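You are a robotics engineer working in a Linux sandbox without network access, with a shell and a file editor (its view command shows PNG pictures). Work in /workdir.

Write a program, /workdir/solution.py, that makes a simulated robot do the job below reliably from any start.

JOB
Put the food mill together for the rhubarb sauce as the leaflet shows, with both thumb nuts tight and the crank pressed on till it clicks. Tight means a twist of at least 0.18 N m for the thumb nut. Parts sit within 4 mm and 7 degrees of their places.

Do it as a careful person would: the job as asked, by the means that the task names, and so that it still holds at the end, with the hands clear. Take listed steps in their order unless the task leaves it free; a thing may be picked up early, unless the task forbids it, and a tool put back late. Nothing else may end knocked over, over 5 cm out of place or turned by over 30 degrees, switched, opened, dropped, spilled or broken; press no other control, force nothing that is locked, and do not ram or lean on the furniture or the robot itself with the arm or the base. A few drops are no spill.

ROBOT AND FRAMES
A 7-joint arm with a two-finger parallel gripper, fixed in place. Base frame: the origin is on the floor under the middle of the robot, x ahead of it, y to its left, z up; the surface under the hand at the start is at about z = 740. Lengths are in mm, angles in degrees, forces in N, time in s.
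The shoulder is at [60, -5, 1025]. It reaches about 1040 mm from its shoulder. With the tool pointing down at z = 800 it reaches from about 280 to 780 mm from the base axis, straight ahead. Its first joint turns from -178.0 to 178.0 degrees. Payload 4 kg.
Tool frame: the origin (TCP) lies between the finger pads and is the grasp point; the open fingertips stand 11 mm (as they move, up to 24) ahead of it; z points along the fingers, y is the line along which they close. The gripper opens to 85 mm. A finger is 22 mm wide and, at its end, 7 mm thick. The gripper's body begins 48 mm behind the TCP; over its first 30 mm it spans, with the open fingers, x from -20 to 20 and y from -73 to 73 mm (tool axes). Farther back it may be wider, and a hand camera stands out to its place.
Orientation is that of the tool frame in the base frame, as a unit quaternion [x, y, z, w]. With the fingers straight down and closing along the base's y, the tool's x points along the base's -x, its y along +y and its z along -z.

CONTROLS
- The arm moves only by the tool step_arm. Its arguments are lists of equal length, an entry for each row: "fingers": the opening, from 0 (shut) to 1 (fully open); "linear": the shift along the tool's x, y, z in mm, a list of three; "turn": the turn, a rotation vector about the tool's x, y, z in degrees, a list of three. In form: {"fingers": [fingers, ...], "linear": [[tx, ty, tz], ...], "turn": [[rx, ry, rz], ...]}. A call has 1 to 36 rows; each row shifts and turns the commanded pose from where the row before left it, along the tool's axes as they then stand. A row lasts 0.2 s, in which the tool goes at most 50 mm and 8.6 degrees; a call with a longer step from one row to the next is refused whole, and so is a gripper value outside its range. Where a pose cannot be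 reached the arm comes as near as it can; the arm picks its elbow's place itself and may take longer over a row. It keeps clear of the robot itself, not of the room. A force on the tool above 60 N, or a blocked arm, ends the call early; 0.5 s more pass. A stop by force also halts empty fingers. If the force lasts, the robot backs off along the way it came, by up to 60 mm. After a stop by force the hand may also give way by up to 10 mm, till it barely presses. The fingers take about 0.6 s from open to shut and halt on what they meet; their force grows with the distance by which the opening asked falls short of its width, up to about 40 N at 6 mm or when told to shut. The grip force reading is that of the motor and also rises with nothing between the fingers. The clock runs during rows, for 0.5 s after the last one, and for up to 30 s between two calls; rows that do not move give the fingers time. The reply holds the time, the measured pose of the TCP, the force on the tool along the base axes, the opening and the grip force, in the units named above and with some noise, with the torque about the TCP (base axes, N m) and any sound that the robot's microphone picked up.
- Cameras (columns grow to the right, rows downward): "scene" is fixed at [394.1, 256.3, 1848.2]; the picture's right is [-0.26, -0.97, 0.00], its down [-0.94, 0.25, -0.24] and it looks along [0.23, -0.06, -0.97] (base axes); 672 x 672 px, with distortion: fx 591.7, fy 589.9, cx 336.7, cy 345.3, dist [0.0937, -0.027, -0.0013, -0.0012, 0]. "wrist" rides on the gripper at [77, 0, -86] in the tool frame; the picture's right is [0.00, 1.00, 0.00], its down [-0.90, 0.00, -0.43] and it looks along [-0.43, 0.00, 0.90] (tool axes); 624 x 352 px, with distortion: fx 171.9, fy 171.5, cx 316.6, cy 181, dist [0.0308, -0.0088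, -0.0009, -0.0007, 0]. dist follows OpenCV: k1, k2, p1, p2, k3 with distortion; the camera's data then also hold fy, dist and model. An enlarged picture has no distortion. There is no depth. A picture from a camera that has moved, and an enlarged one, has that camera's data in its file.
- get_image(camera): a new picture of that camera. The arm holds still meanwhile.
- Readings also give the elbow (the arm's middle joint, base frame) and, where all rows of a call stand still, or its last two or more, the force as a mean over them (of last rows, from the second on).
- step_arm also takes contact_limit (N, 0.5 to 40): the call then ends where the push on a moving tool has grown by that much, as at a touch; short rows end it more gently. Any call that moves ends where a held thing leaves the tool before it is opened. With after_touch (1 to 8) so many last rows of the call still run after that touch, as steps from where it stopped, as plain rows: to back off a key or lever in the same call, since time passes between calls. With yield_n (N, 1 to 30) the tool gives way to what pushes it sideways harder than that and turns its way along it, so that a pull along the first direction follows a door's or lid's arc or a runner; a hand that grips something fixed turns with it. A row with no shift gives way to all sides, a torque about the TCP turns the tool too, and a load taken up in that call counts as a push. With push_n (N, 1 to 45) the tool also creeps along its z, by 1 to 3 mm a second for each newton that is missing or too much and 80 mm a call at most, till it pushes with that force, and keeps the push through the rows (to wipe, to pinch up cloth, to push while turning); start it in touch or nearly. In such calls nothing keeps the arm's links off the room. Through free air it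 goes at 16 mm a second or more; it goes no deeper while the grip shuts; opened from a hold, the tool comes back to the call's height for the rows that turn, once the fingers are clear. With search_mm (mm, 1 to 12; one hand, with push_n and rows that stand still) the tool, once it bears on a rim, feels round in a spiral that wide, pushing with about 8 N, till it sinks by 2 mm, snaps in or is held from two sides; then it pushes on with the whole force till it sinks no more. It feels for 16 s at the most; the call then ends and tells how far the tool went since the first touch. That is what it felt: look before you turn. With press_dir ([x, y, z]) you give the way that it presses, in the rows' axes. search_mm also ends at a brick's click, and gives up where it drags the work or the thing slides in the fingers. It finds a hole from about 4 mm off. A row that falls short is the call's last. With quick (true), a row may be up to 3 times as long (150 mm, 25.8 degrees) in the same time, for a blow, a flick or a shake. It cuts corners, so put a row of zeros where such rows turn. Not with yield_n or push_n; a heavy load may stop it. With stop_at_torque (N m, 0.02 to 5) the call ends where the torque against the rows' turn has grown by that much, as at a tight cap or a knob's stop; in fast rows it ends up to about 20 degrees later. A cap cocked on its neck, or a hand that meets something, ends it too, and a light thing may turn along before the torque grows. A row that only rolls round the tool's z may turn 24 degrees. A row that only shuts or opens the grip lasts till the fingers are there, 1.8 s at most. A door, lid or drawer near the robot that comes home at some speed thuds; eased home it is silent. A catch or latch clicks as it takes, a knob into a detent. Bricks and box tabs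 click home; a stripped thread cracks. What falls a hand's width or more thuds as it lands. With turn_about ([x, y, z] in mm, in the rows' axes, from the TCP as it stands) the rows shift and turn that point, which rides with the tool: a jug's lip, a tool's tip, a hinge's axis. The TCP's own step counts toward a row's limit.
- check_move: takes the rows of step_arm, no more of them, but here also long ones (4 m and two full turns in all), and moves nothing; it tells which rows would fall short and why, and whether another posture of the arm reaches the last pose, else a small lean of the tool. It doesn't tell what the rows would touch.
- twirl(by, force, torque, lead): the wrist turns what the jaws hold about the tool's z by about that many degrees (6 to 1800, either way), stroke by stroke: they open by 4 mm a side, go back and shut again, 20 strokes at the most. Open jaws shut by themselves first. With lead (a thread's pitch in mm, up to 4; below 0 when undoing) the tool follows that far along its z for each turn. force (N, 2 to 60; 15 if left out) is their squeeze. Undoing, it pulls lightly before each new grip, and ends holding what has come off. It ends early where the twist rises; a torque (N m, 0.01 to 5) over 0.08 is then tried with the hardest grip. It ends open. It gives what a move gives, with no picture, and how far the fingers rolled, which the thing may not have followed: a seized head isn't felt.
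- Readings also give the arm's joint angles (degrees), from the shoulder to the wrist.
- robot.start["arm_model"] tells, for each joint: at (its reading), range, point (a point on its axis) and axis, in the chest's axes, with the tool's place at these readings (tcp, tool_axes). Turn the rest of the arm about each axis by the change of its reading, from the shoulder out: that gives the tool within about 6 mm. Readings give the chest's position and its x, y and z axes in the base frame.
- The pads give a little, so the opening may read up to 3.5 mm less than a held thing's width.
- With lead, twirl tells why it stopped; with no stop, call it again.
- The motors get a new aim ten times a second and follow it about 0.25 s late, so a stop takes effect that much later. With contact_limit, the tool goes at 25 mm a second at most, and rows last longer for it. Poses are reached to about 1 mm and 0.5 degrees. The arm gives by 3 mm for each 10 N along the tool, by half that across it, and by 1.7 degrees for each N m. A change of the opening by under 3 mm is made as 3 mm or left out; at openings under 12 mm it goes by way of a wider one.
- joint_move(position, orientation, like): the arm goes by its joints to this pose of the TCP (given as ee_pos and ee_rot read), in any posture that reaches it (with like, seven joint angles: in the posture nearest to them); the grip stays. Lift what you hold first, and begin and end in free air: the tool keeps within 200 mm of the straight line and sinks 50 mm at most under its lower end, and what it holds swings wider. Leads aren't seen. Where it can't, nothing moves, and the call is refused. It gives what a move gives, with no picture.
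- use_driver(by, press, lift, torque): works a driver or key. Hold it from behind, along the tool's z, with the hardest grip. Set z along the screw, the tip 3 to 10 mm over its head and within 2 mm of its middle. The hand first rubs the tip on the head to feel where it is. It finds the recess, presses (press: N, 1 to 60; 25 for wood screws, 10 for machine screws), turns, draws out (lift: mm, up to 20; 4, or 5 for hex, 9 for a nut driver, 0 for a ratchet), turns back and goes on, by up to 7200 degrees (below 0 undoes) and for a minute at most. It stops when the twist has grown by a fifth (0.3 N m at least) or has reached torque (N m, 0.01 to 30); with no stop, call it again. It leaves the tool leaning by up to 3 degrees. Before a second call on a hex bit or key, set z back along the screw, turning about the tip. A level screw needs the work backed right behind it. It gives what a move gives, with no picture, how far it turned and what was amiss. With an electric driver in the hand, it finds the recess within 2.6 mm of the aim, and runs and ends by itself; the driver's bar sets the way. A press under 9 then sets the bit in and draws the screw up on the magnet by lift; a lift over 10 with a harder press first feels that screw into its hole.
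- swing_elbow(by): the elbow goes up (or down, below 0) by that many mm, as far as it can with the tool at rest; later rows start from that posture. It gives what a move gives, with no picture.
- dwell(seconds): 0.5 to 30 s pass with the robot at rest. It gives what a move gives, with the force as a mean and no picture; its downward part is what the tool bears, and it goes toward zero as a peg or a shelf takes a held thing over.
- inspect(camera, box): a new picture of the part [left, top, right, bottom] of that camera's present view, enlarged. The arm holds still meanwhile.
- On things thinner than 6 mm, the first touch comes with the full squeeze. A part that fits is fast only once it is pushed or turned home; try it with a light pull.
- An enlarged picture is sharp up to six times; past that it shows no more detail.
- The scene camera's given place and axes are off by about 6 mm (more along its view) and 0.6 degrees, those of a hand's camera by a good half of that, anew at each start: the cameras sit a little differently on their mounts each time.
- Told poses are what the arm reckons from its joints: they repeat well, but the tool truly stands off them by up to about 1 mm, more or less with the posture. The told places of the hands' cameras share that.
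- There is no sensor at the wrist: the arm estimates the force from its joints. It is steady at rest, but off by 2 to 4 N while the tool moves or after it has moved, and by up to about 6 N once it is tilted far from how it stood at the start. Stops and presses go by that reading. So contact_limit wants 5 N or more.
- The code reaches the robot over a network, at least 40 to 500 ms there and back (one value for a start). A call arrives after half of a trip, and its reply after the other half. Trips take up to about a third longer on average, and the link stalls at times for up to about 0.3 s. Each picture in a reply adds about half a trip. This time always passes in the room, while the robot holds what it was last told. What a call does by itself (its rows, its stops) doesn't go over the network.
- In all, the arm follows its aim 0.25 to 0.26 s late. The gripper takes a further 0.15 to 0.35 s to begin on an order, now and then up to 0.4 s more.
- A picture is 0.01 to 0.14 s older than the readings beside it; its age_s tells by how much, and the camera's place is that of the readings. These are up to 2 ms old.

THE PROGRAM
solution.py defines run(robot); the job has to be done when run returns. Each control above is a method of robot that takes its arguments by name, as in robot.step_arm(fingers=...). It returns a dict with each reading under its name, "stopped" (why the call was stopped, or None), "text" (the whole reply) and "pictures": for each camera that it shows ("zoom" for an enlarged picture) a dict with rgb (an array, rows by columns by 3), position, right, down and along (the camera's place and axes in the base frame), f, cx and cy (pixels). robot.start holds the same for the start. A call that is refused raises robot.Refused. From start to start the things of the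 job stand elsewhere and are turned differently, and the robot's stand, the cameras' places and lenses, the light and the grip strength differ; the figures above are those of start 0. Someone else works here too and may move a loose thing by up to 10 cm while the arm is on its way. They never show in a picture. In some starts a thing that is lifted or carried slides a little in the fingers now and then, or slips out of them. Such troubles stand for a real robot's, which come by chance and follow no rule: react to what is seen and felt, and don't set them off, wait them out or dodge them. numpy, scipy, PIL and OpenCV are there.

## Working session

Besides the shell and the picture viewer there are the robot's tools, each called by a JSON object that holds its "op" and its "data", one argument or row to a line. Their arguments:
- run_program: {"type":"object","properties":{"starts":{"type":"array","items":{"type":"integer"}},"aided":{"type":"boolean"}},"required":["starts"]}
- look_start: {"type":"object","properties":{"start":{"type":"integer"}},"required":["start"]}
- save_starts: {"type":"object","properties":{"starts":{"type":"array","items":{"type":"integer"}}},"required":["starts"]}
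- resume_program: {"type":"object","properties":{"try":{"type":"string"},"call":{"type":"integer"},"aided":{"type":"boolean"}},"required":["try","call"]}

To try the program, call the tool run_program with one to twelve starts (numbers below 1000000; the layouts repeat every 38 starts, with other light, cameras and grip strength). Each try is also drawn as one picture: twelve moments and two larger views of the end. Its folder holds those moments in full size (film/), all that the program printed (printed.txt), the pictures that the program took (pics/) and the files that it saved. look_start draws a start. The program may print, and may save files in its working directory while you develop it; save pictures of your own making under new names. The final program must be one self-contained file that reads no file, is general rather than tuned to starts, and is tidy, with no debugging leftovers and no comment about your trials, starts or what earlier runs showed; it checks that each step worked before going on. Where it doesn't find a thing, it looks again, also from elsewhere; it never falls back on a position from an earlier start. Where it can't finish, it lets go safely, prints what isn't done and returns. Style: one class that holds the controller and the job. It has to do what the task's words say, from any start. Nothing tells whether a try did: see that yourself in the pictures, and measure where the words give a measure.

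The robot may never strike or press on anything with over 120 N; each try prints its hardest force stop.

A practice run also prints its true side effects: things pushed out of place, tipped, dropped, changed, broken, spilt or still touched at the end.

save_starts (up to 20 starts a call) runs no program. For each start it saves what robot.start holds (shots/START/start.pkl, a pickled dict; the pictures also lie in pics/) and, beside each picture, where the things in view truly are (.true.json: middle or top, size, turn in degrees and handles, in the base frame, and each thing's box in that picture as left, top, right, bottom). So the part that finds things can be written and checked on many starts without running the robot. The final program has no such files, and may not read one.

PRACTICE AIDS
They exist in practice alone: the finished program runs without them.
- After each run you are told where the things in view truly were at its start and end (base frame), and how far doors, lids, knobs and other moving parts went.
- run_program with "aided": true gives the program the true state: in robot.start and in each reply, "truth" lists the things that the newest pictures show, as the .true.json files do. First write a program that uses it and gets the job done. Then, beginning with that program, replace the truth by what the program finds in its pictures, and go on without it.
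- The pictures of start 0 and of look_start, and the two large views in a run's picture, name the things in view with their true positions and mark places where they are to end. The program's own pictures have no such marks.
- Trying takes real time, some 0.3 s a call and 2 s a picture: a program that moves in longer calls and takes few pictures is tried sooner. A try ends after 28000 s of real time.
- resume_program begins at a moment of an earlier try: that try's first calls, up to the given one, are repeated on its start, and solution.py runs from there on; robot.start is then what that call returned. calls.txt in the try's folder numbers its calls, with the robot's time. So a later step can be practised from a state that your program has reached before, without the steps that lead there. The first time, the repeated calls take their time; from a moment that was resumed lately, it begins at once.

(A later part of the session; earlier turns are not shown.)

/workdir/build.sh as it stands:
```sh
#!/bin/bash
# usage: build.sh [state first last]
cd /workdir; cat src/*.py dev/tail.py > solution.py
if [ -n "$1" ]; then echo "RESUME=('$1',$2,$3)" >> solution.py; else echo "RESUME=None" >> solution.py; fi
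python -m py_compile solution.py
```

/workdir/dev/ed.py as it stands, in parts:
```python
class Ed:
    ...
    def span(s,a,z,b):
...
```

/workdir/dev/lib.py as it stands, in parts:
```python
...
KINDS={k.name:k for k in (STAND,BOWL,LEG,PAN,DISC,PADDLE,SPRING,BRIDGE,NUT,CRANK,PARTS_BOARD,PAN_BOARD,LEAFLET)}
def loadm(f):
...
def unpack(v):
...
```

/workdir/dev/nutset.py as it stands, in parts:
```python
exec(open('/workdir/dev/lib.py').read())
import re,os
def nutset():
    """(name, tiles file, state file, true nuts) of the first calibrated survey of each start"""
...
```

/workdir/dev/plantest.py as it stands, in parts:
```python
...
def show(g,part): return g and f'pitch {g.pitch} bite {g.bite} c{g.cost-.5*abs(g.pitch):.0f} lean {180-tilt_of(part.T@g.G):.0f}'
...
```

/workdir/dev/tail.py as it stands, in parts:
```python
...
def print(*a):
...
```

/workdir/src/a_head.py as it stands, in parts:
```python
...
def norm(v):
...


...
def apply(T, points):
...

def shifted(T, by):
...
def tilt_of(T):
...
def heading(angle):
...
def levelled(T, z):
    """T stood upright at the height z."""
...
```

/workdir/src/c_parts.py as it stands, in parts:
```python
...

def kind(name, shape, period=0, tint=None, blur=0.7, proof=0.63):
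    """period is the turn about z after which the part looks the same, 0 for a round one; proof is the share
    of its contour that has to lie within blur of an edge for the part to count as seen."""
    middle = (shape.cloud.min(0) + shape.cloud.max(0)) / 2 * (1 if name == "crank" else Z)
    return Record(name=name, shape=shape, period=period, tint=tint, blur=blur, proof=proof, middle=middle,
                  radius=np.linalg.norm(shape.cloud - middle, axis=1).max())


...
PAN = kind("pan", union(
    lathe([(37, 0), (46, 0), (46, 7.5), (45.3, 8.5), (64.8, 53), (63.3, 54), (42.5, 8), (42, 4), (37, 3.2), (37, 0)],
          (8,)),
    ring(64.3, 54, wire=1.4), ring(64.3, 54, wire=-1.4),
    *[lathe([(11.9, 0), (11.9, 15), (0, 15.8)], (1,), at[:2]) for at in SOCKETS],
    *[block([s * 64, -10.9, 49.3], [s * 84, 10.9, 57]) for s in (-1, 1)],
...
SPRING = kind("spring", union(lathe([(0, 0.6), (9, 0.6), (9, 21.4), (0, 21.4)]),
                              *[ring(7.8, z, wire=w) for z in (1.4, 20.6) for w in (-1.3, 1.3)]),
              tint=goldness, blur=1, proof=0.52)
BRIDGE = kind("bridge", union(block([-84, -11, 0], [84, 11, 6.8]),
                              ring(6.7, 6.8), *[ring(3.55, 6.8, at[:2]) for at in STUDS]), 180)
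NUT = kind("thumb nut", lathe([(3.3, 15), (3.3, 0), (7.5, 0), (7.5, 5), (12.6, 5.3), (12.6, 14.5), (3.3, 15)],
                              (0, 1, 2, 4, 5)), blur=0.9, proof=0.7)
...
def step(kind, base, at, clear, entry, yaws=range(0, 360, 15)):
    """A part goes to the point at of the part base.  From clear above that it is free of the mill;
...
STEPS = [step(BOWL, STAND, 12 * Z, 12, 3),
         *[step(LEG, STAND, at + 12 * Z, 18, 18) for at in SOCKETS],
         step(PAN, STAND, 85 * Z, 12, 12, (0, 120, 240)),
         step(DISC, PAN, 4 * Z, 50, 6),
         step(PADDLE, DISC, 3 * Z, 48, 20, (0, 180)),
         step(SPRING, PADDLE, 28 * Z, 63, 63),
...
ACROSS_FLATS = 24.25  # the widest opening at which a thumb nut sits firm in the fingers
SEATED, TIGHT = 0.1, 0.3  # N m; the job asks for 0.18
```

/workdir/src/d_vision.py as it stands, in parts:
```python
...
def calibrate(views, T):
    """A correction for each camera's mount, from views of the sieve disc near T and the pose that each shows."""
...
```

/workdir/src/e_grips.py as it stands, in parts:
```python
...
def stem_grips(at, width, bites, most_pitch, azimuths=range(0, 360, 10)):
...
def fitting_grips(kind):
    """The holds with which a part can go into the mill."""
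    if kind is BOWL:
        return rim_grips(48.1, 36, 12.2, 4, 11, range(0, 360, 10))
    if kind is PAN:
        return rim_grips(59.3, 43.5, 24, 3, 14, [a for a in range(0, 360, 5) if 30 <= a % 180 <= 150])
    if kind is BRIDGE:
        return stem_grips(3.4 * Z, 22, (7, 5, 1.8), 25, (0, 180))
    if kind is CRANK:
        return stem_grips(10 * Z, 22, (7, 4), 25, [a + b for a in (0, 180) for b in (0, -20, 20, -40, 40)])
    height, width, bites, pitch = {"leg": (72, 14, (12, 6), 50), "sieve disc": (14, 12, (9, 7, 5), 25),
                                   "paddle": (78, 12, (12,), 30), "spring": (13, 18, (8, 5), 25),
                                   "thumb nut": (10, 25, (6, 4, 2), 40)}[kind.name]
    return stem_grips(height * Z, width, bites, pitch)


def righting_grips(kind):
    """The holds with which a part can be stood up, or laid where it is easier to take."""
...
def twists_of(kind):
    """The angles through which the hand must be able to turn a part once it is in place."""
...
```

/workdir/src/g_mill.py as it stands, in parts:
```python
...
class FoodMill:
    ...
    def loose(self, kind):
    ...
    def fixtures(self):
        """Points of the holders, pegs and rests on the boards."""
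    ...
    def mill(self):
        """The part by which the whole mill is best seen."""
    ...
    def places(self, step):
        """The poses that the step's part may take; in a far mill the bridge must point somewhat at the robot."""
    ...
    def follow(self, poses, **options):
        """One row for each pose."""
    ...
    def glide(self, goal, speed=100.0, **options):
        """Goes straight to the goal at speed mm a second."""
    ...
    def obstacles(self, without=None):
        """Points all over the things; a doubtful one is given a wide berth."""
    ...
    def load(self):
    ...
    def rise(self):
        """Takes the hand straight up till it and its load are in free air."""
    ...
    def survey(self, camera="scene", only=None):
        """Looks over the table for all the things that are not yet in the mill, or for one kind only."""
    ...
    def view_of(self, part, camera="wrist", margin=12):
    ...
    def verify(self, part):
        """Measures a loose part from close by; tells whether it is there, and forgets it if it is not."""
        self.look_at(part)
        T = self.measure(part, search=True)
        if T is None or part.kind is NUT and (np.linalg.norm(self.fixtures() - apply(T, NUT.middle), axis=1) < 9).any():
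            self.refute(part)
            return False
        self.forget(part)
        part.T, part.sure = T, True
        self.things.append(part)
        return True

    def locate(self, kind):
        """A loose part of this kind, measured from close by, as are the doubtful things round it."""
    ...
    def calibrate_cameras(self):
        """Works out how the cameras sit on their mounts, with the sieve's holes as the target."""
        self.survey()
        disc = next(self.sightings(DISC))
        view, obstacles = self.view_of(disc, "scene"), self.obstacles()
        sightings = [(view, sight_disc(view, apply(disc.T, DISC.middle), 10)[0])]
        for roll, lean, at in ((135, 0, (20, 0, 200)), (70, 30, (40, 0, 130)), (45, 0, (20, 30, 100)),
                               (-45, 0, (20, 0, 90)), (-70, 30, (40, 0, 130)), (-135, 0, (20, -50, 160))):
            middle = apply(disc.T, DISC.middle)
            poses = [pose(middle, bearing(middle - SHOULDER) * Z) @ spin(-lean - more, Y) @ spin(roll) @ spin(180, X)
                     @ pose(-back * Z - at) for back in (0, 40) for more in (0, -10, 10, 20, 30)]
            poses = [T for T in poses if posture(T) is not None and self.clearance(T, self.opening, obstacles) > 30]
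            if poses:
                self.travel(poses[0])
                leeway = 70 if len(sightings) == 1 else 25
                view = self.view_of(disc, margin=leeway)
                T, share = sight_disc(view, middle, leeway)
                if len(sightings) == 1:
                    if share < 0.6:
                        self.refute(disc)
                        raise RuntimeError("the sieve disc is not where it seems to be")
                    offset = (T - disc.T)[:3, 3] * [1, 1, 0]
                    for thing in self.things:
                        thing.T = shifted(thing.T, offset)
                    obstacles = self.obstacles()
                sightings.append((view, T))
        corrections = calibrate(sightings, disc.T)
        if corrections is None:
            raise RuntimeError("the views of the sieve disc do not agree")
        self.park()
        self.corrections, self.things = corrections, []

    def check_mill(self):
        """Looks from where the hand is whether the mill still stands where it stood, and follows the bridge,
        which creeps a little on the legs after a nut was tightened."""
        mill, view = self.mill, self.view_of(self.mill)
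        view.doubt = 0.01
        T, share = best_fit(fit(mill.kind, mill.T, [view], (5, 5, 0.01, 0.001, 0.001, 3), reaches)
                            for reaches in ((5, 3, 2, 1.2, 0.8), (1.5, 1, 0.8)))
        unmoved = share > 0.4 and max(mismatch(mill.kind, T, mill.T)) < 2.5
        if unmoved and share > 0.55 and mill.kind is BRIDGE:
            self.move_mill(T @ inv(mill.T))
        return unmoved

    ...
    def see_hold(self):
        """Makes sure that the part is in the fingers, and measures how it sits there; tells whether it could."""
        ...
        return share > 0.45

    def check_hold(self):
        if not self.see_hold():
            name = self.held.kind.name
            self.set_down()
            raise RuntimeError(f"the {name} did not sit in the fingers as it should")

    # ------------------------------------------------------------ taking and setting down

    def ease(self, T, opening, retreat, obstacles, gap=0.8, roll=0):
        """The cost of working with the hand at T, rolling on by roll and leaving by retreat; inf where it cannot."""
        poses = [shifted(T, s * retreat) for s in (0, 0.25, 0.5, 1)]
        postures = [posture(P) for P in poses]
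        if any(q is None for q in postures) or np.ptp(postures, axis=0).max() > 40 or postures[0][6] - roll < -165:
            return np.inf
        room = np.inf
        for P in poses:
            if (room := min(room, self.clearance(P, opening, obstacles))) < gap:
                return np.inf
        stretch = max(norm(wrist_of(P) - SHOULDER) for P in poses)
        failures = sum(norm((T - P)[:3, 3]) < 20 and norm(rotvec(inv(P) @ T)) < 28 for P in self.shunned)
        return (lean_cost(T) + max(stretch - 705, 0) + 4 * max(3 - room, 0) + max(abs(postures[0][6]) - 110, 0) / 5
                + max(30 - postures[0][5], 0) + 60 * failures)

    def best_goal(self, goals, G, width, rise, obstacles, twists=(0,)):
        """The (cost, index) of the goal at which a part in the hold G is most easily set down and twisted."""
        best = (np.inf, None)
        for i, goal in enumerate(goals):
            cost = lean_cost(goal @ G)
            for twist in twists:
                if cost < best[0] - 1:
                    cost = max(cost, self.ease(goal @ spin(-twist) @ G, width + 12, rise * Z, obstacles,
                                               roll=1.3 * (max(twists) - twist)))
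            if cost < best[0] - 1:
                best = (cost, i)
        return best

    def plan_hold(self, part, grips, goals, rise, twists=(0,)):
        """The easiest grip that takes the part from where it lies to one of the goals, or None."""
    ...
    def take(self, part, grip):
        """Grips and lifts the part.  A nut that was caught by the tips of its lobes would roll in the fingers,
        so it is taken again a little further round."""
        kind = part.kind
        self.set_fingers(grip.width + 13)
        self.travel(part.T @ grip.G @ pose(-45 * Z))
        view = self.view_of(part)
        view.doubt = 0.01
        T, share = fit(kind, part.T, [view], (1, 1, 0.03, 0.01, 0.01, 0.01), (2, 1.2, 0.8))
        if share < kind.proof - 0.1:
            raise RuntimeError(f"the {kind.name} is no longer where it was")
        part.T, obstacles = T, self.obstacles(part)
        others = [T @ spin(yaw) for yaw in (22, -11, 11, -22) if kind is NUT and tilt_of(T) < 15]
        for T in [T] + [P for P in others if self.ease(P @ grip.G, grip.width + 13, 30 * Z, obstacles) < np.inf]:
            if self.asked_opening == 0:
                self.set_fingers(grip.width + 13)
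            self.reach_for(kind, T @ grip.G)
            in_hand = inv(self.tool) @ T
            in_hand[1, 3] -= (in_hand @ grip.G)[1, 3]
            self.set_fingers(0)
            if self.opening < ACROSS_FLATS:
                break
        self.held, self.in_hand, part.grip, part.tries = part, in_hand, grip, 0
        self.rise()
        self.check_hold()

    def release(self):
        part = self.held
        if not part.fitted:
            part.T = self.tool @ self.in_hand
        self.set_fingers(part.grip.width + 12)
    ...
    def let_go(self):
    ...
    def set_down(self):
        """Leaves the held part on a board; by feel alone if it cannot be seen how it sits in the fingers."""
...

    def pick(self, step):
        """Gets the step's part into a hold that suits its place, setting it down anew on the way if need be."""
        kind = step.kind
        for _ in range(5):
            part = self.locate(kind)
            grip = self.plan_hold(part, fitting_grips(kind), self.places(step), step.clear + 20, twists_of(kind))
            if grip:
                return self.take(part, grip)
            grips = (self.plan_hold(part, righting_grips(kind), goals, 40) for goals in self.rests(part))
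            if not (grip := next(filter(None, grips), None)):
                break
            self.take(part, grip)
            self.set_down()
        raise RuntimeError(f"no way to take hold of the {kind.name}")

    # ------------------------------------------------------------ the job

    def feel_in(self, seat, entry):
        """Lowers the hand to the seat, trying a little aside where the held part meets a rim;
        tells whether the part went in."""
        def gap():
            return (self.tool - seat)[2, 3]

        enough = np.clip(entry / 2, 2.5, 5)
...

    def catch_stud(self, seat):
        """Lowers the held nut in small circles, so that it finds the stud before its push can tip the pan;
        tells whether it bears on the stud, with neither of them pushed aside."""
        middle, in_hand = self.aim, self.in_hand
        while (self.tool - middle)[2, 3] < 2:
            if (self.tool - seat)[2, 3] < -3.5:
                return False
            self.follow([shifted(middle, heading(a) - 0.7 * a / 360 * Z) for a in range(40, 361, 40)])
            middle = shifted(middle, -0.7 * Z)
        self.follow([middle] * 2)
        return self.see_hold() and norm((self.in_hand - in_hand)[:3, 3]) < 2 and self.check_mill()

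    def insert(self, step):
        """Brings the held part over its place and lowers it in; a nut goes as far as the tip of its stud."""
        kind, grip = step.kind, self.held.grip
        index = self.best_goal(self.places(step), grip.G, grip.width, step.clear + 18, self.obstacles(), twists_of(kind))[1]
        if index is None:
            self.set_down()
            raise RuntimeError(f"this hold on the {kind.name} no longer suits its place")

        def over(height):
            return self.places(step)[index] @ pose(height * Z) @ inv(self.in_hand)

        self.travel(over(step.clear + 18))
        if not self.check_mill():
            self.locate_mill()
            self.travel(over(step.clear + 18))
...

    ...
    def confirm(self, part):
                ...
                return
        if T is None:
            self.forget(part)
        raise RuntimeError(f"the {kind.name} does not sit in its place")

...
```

```bash
cd /workdir && cat > /tmp/e3.py <<'EOF'
import sys; sys.path.insert(0,'/workdir/dev'); from ed import Ed
with Ed('src/c_parts.py') as e:
    e('blur=0.7, proof=0.63','blur=0.7, proof=0.58')
    e('tint=goldness, blur=1, proof=0.52','tint=goldness, blur=1, proof=0.46')
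with Ed('src/e_grips.py') as e:
    e('''        return stem_grips(3.4 * Z, 22, (7, 5, 1.8), 25, (0, 180))
''','''        return [grip(3.4 * Z, 22, a, pitch, bite, 2.5 * (7 - bite) + 6 * abs(wall), wall) for a in (0, 180)
                for pitch in range(-25, 26, 5) for bite in (7, 5, 1.8) for wall in (0, -3, 3, -7, 7)]
''')
with Ed('src/g_mill.py') as e:
    e('''        if T is None or part.kind is NUT and (np.linalg.norm(self.fixtures() - apply(T, NUT.middle), axis=1) < 9).any():
''','''        if T is None:
''')
    e('''[view], (5, 5, 0.01, 0.001, 0.001, 3), reaches)
                            for reaches in ((5, 3, 2, 1.2, 0.8), (1.5, 1, 0.8)))
''','''[view], (5, 5, 1, 0.001, 0.001, 3), reaches)
                            for reaches in ((5, 3, 2, 1.2, 0.8), (1.5, 1, 0.8)))
        T = levelled(T, mill.T[2, 3])
''')
    e.span('    def catch_stud(self, seat):','    def insert(self','''    def catch_stud(self, seat):
        """Lowers the held nut in small circles, so that it finds the stud before its push can tip the pan;
        tells whether it bears on the stud, without having rolled aside in the fingers."""
        middle, in_hand, heights, pushes = self.aim, self.in_hand, [np.inf] * 2, []
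        while (self.tool - middle)[2, 3] < 2:
            heights.append((self.tool - seat)[2, 3])
            pushes.append(self.reply["contact_force"][2])
            if heights[-1] < -3.5:
                return False
            if heights[-3] - heights[-1] < 0.45 and pushes[-1] - min(pushes) > 3.5:
                break
            self.follow([shifted(middle, heading(a) - 0.7 * a / 360 * Z) for a in range(40, 361, 40)])
            middle = shifted(middle, -0.7 * Z)
        self.follow([middle] * 2)
        return self.see_hold() and norm((self.tool @ (self.in_hand - in_hand))[:2, 3]) < 2.5

''')
    e.span('    def pick(self, step):','    # ------------------------------------------------------------ the job','''    def pick(self, step):
        """Gets the step's part into a hold that suits its place.  Where there is no such hold, or where
        a nut lies askew, the part is first set down anew."""
        kind = step.kind
        for handling in range(5):
            part = self.locate(kind)
            grip = self.plan_hold(part, fitting_grips(kind), self.places(step), step.clear + 20, twists_of(kind))
            if not grip or kind is NUT and tilt_of(part.T) > ASKEW and handling < 2:
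                rests = self.rests(part)[:1] if grip else self.rests(part)
                grips = (self.plan_hold(part, righting_grips(kind), goals, 40) for goals in rests)
                if righting := next(filter(None, grips), None):
                    self.take(part, righting)
                    self.set_down()
                    continue
            if not grip:
                break
            return self.take(part, grip)
        raise RuntimeError(f"no way to take hold of the {kind.name}")

''')
    e('if kind is NUT and tilt_of(T) < 15]','if kind is NUT and tilt_of(T) <= ASKEW]')
    e('''        self.held, self.in_hand, part.grip, part.tries = part, in_hand, grip, 0
        self.rise()
        self.check_hold()
''','''        self.held, self.in_hand, part.grip, part.tries = part, in_hand, grip, 0
        low = self.aim
        self.rise()
        if not self.see_hold():
            self.glide(low, 10, contact_limit=7)
            self.let_go()
            raise RuntimeError(f"the {kind.name} slid in the fingers as it was lifted")
''')
    e.span('    def check_hold(self):','    # ------------------------------------------------------------ taking','')
    e('''        self.check_hold()
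        self.glide(over(step.clear + 12), 25)
''','''        if not self.see_hold():
            self.set_down()
            raise RuntimeError(f"the {kind.name} slid in the fingers on its way")
        self.glide(over(step.clear + 12), 25)
''')
    e('''gap=0.8, roll=0):
        """The cost of working with the hand at T, rolling on by roll and leaving by retreat; inf where it cannot."""''',
      '''gap=0.8, roll=0):
        """The cost of working with the hand at T, rolling on by roll and leaving by retreat; inf where it cannot.
        A hand that is to roll needs a well bent wrist."""''')
    e('max(30 - postures[0][5], 0)','max((45 if roll else 30) - postures[0][5], 0)')
    e('roll=1.3 * (max(twists) - twist)))','roll=1.3 * max(twists) - 1.25 * twist))')
    e('''        view, obstacles = self.view_of(disc, "scene"), self.obstacles()
        sightings = [(''','''        view, obstacles = self.view_of(disc, "scene"), self.obstacles()
        views = [(''')
    e('leeway = 70 if len(sightings)','leeway = 70 if len(views)')
    e('if len(sightings) == 1:','if len(views) == 1:')
    e('sightings.append((view, T))','views.append((view, T))')
    e('calibrate(sightings, disc.T)','calibrate(views, disc.T)')
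with Ed('src/c_parts.py') as e:
    e('''SEATED, TIGHT''','''ASKEW = 18  # a thumb nut that is tilted more is stood up before it is fitted
SEATED, TIGHT''')
EOF
python /tmp/e3.py && ./build.sh && cat > dev/surveytest.py <<'EOF'
__name__='x'; exec(open('/workdir/dev/nutset.py').read())
for name,f,st,tr in nutset():
    if sys.argv[1:] and name.split('start')[1] not in sys.argv[1:]: continue
    s=loadm(st); tiles=[unpack(v) for v in pickle.load(open(f,'rb'))]
    s.park=lambda:0; s.tiles=lambda c:tiles; s.refuted=[]; s.things=[]; s.reply=dict(s.reply,ee_pos=[40,340,1060]); s.survey()
    out=[]
    for t in tr:
        k=[k for k in KINDS.values() if t['name'].endswith(k.name) and k.radius<150]
        if not k: continue
        k=k[0]; c=[(norm((apply(x.T,k.middle)-t['centre'])[:2]),x) for x in s.things if x.kind is k]
        d,x=min(c,key=lambda p:p[0],default=(999,None))
        if d>(14 if k is PAN else 8): out.append(f'MISS {k.name} {d:.0f}')
        elif k is NUT: out.append(f'{x.merit:.2f}')
        elif not x.sure and k is not SPRING: out.append(f'unsure {k.name} {x.merit:.2f}')
    print(name[4:],*out,end=' | ',flush=True)
EOF
time python dev/surveytest.py; python - <<'EOF'
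exec(open('/workdir/dev/plantest.py').read().split('if __name__')[0])
s=loadm('025_start86/state_413.pkl'); s.shunned=[]; part=s.loose(BRIDGE)[0]
for dx in (0,10,10,10,10):
    part.T=shifted(part.T,dx*X); g=s.plan_hold(part,fitting_grips(BRIDGE),s.places(STEPS[8]),61); print(part.T[0,3],show(g,part))
EOF
```

```text
start18 1.37 1.30 | start38 1.26 1.23 | start39 1.21 1.24 | start40 1.30 1.29 | start41 1.30 MISS thumb nut 11 | start42 1.24 1.24 unsure crank 1.07 | start43 1.16 1.29 | start44 unsure leg 0.67 1.33 1.23 | start45 1.23 1.24 | start46 1.24 1.28 | start47 1.31 1.24 | start48 1.21 1.26 | start49 1.30 1.29 | start50 1.24 1.33 | start51 1.28 1.23 | start52 1.24 MISS thumb nut 14 | start53 MISS spring 9 1.08 MISS thumb nut 8 MISS crank 10 | start54 1.34 1.23 | start55 1.25 1.26 | start56 1.24 1.24 | start57 1.33 1.35 | start76 1.28 1.17 | start77 1.26 1.26 | start78 MISS spring 11 MISS thumb nut 14 1.26 | start79 1.24 1.13 | start80 1.27 1.29 | start81 unsure sieve disc 0.58 1.16 1.25 | start82 1.24 1.27 | start83 1.23 1.21 | start84 1.26 1.26 unsure crank 1.07 | start85 MISS paddle 999 MISS spring 999 MISS thumb nut 653 MISS thumb nut 628 MISS crank 999 | start86 1.21 1.21 | start87 1.20 1.22 | 774.9918782096152 pitch 5 bite 1.8 c31 lean 5
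784.9918782096152 pitch 5 bite 1.8 c31 lean 5
794.9918782096152 pitch 0 bite 1.8 c55 lean 5
804.9918782096152 pitch 0 bite 1.8 c55 lean 5
814.9918782096152 pitch 5 bite 1.8 c55 lean 7
real	5m49.182s
user	5m48.531s
sys	0m6.873s
```

```bash
cd /workdir && ls && wc -l src/*.py && cat build.sh && cat dev/tail.py && ls runs | tail -15
```

```text
__pycache__
build.sh
dev
mont.py
pics
runs
shots
show.py
solution.py
src
start0
t.png
  147 src/a_head.py
  109 src/b_shape.py
  143 src/c_parts.py
  241 src/d_vision.py
  114 src/e_grips.py
  122 src/f_find.py
  912 src/g_mill.py
 1788 total
#!/bin/bash
# usage: build.sh [state first last]
cd /workdir; cat src/*.py dev/tail.py > solution.py
if [ -n "$1" ]; then echo "RESUME=('$1',$2,$3)" >> solution.py; else echo "RESUME=None" >> solution.py; fi
python -m py_compile solution.py


# ======== dev harness
import pickle,time,os,sys
np.set_printoptions(suppress=True,precision=2,linewidth=200)
KINDS={k.name:k for k in (STAND,BOWL,LEG,PAN,DISC,PADDLE,SPRING,BRIDGE,NUT,CRANK,PARTS_BOARD,PAN_BOARD,LEAFLET)}
T0=time.time(); EXTRA=True
say=print
LOG=open('log.txt','w',buffering=1)
def print(*a):
    say(*a,file=LOG)
    if str(a[0]).startswith(('Setback','Not done','The food')): say(SPY[0].n,str(a[0])[:90])
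def P6(T): return np.r_[T[:3,3],rotvec(T)]
SPY=[]
class Spy:
    def __init__(s,r): s.r=r; s.n=0; s.start=r.start; s.Refused=r.Refused; s.truth=[]; s.known=[]; s.see(r.start); SPY.append(s)
    def see(s,o):
        if not o.get('truth'): return
        s.truth=o['truth']
        for t in s.truth:
            if all(k['name']!=t['name'] or norm(np.subtract(k['centre'],t['centre']))>6 for k in s.known):
                if s.n and norm(np.subtract(t['centre'],s.pos))>75: print(f'  ~{s.n} truth new',t['name'],t['centre'],t['yaw'],t['tilt'])
                s.known.append(t)
    def __getattr__(s,name):
        def f(**k):
            fr=sys._getframe(1)
            while fr.f_code.co_name in('follow','glide'): fr=fr.f_back
            try: o=getattr(s.r,name)(**k)
            except s.Refused as e: print('  #REFUSED',name,e,np.round(k.get('like',0))); raise
            s.n+=1; s.pos=o.get('ee_pos',vars(s).get('pos',[0,0,0]))
            if name=='inspect': s.see(o)
            elif 'ft_torque' in o: s.tq=vars(s).get('tq',[])[-20:]+[(name[0],o['ft_torque'][2],o['ee_rot'])]
            if name not in('inspect','dwell','get_image','check_move') or 'heard' in o['text']:
                ex=[l[:70] for l in o['text'].split('\n') if not l.startswith(('clock','ee_','contact_f','ft_t','width','gripper_f','joint','elbow','chest','mean f'))]
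                print(f"  #{s.n} {fr.f_code.co_name} t{o.get('clock',0):.0f} p{o.get('ee_pos')} F{o.get('contact_force')} w{o.get('width')} g{o.get('gripper_force')} q{[round(a) for a in o.get('joint angles',[])]}".replace(', ',','),*[f'{a[:4]}={b}' for a,b in k.items() if not isinstance(b,list)],*ex)
            return o
        return f
_fit=fit
FITS=[]
def fit(kind,T,views,*a,**k):
    r=_fit(kind,T,views,*a,**k)
    if sys._getframe(1).f_code.co_name!='recognise': FITS.append((kind,T,views,r)); del FITS[:-30]
    return r
def draw(v,kind,T):
    im=v.rgb[:,:,::-1].copy(); _,px,_=outline_in(v,kind.shape,T,v.others)
    for u in px: cv2.circle(im,(int(u[0]*8),int(u[1]*8)),5,(0,255,0),-1,cv2.LINE_AA,3)
    return im
def packed(v): return Record(**vars(v)|dict(fields={},rgb=cv2.imencode('.png',v.rgb)[1],others=[(solid(o.cones,o.boxes),P) for o,P in v.others]))
_calibrate=calibrate
def calibrate(views,T):
    pickle.dump(([(packed(v),P) for v,P in views],T),open(f'v/{SPY[0].n:04d}_cal.pkl','wb'))
    r=_calibrate(views,T); print('@ cal',r and {k:P6(v) for k,v in r.items()}); return r
class Dev(FoodMill):
    def __init__(s,robot,state=None):
        os.makedirs('v',exist_ok=True)
        if state: s.robot=Spy(robot); s.reply=robot.start; s.load_state('/workdir/runs/'+state)
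        else: super().__init__(Spy(robot))
    def true(s,kind,T):
        tr=[t for t in s.robot.truth if t['name'].endswith(kind.name)]
        if not tr: return ''
        c=apply(T,kind.middle+(9*Y if kind is PAN else 0)); t=min(tr,key=lambda t:norm(c-t['centre']))
        return f" err {(c-t['centre']).round(1)} ttilt {t['tilt']} tyaw {t['yaw']:.0f}"
    def report(s,tag,last=False):
        if not FITS: return
        kind,T0_,views,(T,share)=FITS[-1] if last else max(FITS,key=lambda f:f[3][1])
        print(f'@{s.robot.n} {tag} {kind.name} share {share:.2f} at',apply(T,kind.middle).round(1),f'tilt {tilt_of(T):.1f} yaw {bearing(T[:3,0]):.1f} moved',np.round(mismatch(kind,T,FITS[0][1]),1),s.true(kind,T))
        for i,v in enumerate(views[:2]): cv2.imwrite(f'v/{s.robot.n:04d}_{tag}_{kind.name.split()[-1]}{i}.jpg',draw(v,kind,T))
        pickle.dump((kind.name,FITS[0][1],T,s.tool,[packed(v) for v in views],s.robot.truth),open(f'v/{s.robot.n:04d}_{tag}.pkl','wb'))
    def save(s,tag):
        d={k:v for k,v in vars(s).items() if k not in('robot','things','held')}
        d['things']=[Record(**vars(t)|dict(kind=t.kind.name,views=[],step=[i for i,x in enumerate(STEPS) if x is getattr(t,'step',0)])) for t in s.things]; d['held']=[i for i,t in enumerate(s.things) if t is s.held]; d['refuted']=[]
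        pickle.dump(d,open(f'state_{s.robot.n}.pkl','wb')); print(f'== {tag} call {s.robot.n} rt {time.time()-T0:.0f} cpu {time.process_time():.0f}')
    def load_state(s,f):
        d=pickle.load(open(f,'rb')); vars(s).update(d); s.shunned=[]; s.robot.n=int(f.split('_')[-1][:-4]); s.robot.pos=s.reply['ee_pos']
        for t in s.things: t.kind=KINDS[t.kind]; t.step=STEPS[t.step[0]] if t.step else None
        s.held=s.things[d['held'][0]] if d['held'] else None
    def do_step(s,step):
        s.save('begin %d %s'%([x is step for x in STEPS].index(True),step.kind.name)); super().do_step(step)
    def tiles(s,camera):
        t=list(super().tiles(camera)); pickle.dump([packed(v) for v in t],open(f'v/{s.robot.n:04d}_tiles.pkl','wb')); return t
    def survey(s,*a):
        super().survey(*a); FITS.clear()
        print(f'@{s.robot.n} survey',*[f"{t.kind.name.split()[-1]} {t.merit:.2f} {apply(t.T,t.kind.middle)[:2].round().astype(int)} t{tilt_of(t.T):.0f};" for t in s.things if not t.fitted or t.kind is STAND])
    def rise(s):
        if sys._getframe(1).f_code.co_name=='take': s.report('pre',True); FITS.clear()
        super().rise()
    def stroke(s,nut,start,angle):
        s.robot.tq=[]
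        r=super().stroke(nut,start,angle); tr=''; raw=' '.join(f"{t:.2f}" for n,t,q in s.robot.tq[-4:])
        if r>.1 and s.robot.truth:
            s.robot.inspect(camera='wrist',box=[200,100,420,300]); tr=[(t['centre'],t['yaw']) for t in s.robot.truth if 'bridge' in t['name'] or 'nut' in t['name'] and norm(nut.T[:3,3]-t['centre'])<30]
        print(f'@{s.robot.n} stroke {angle:.0f} total {nut.turned:.0f} took {r:.2f} lean {180-tilt_of(start):.0f}',tr,raw); return r
def _wrap(name,last):
    def f(s,*a,**k):
        FITS.clear()
        try: return getattr(FoodMill,name)(s,*a,**k)
        finally:
            s.report(name.split('_')[-1],last); FITS.clear()
            if name=='see_hold' and s.held: print('   in hand vs plan',P6(pose(-14*Z)@s.in_hand@s.held.grip.G@pose(14*Z)),'pitch',s.held.grip.pitch,'bite',s.held.grip.bite,f'lean {180-tilt_of(s.tool):.0f}')
    setattr(Dev,name,f)
for _n,_l in (('measure',0),('see_hold',0),('check_mill',0),('take',1)): _wrap(_n,_l)
def run(robot):
    if not RESUME: return Dev(robot).assemble()
    m=Dev(robot,RESUME[0])
    for st in STEPS[RESUME[1]:RESUME[2]]:
        if not m.persist(m.do_step,st): break
022_start45
023_start45
024_start56
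025_start76
025_start77
025_start78
025_start79
025_start80
025_start81
025_start82
025_start83
025_start84
025_start85
025_start86
025_start87
```

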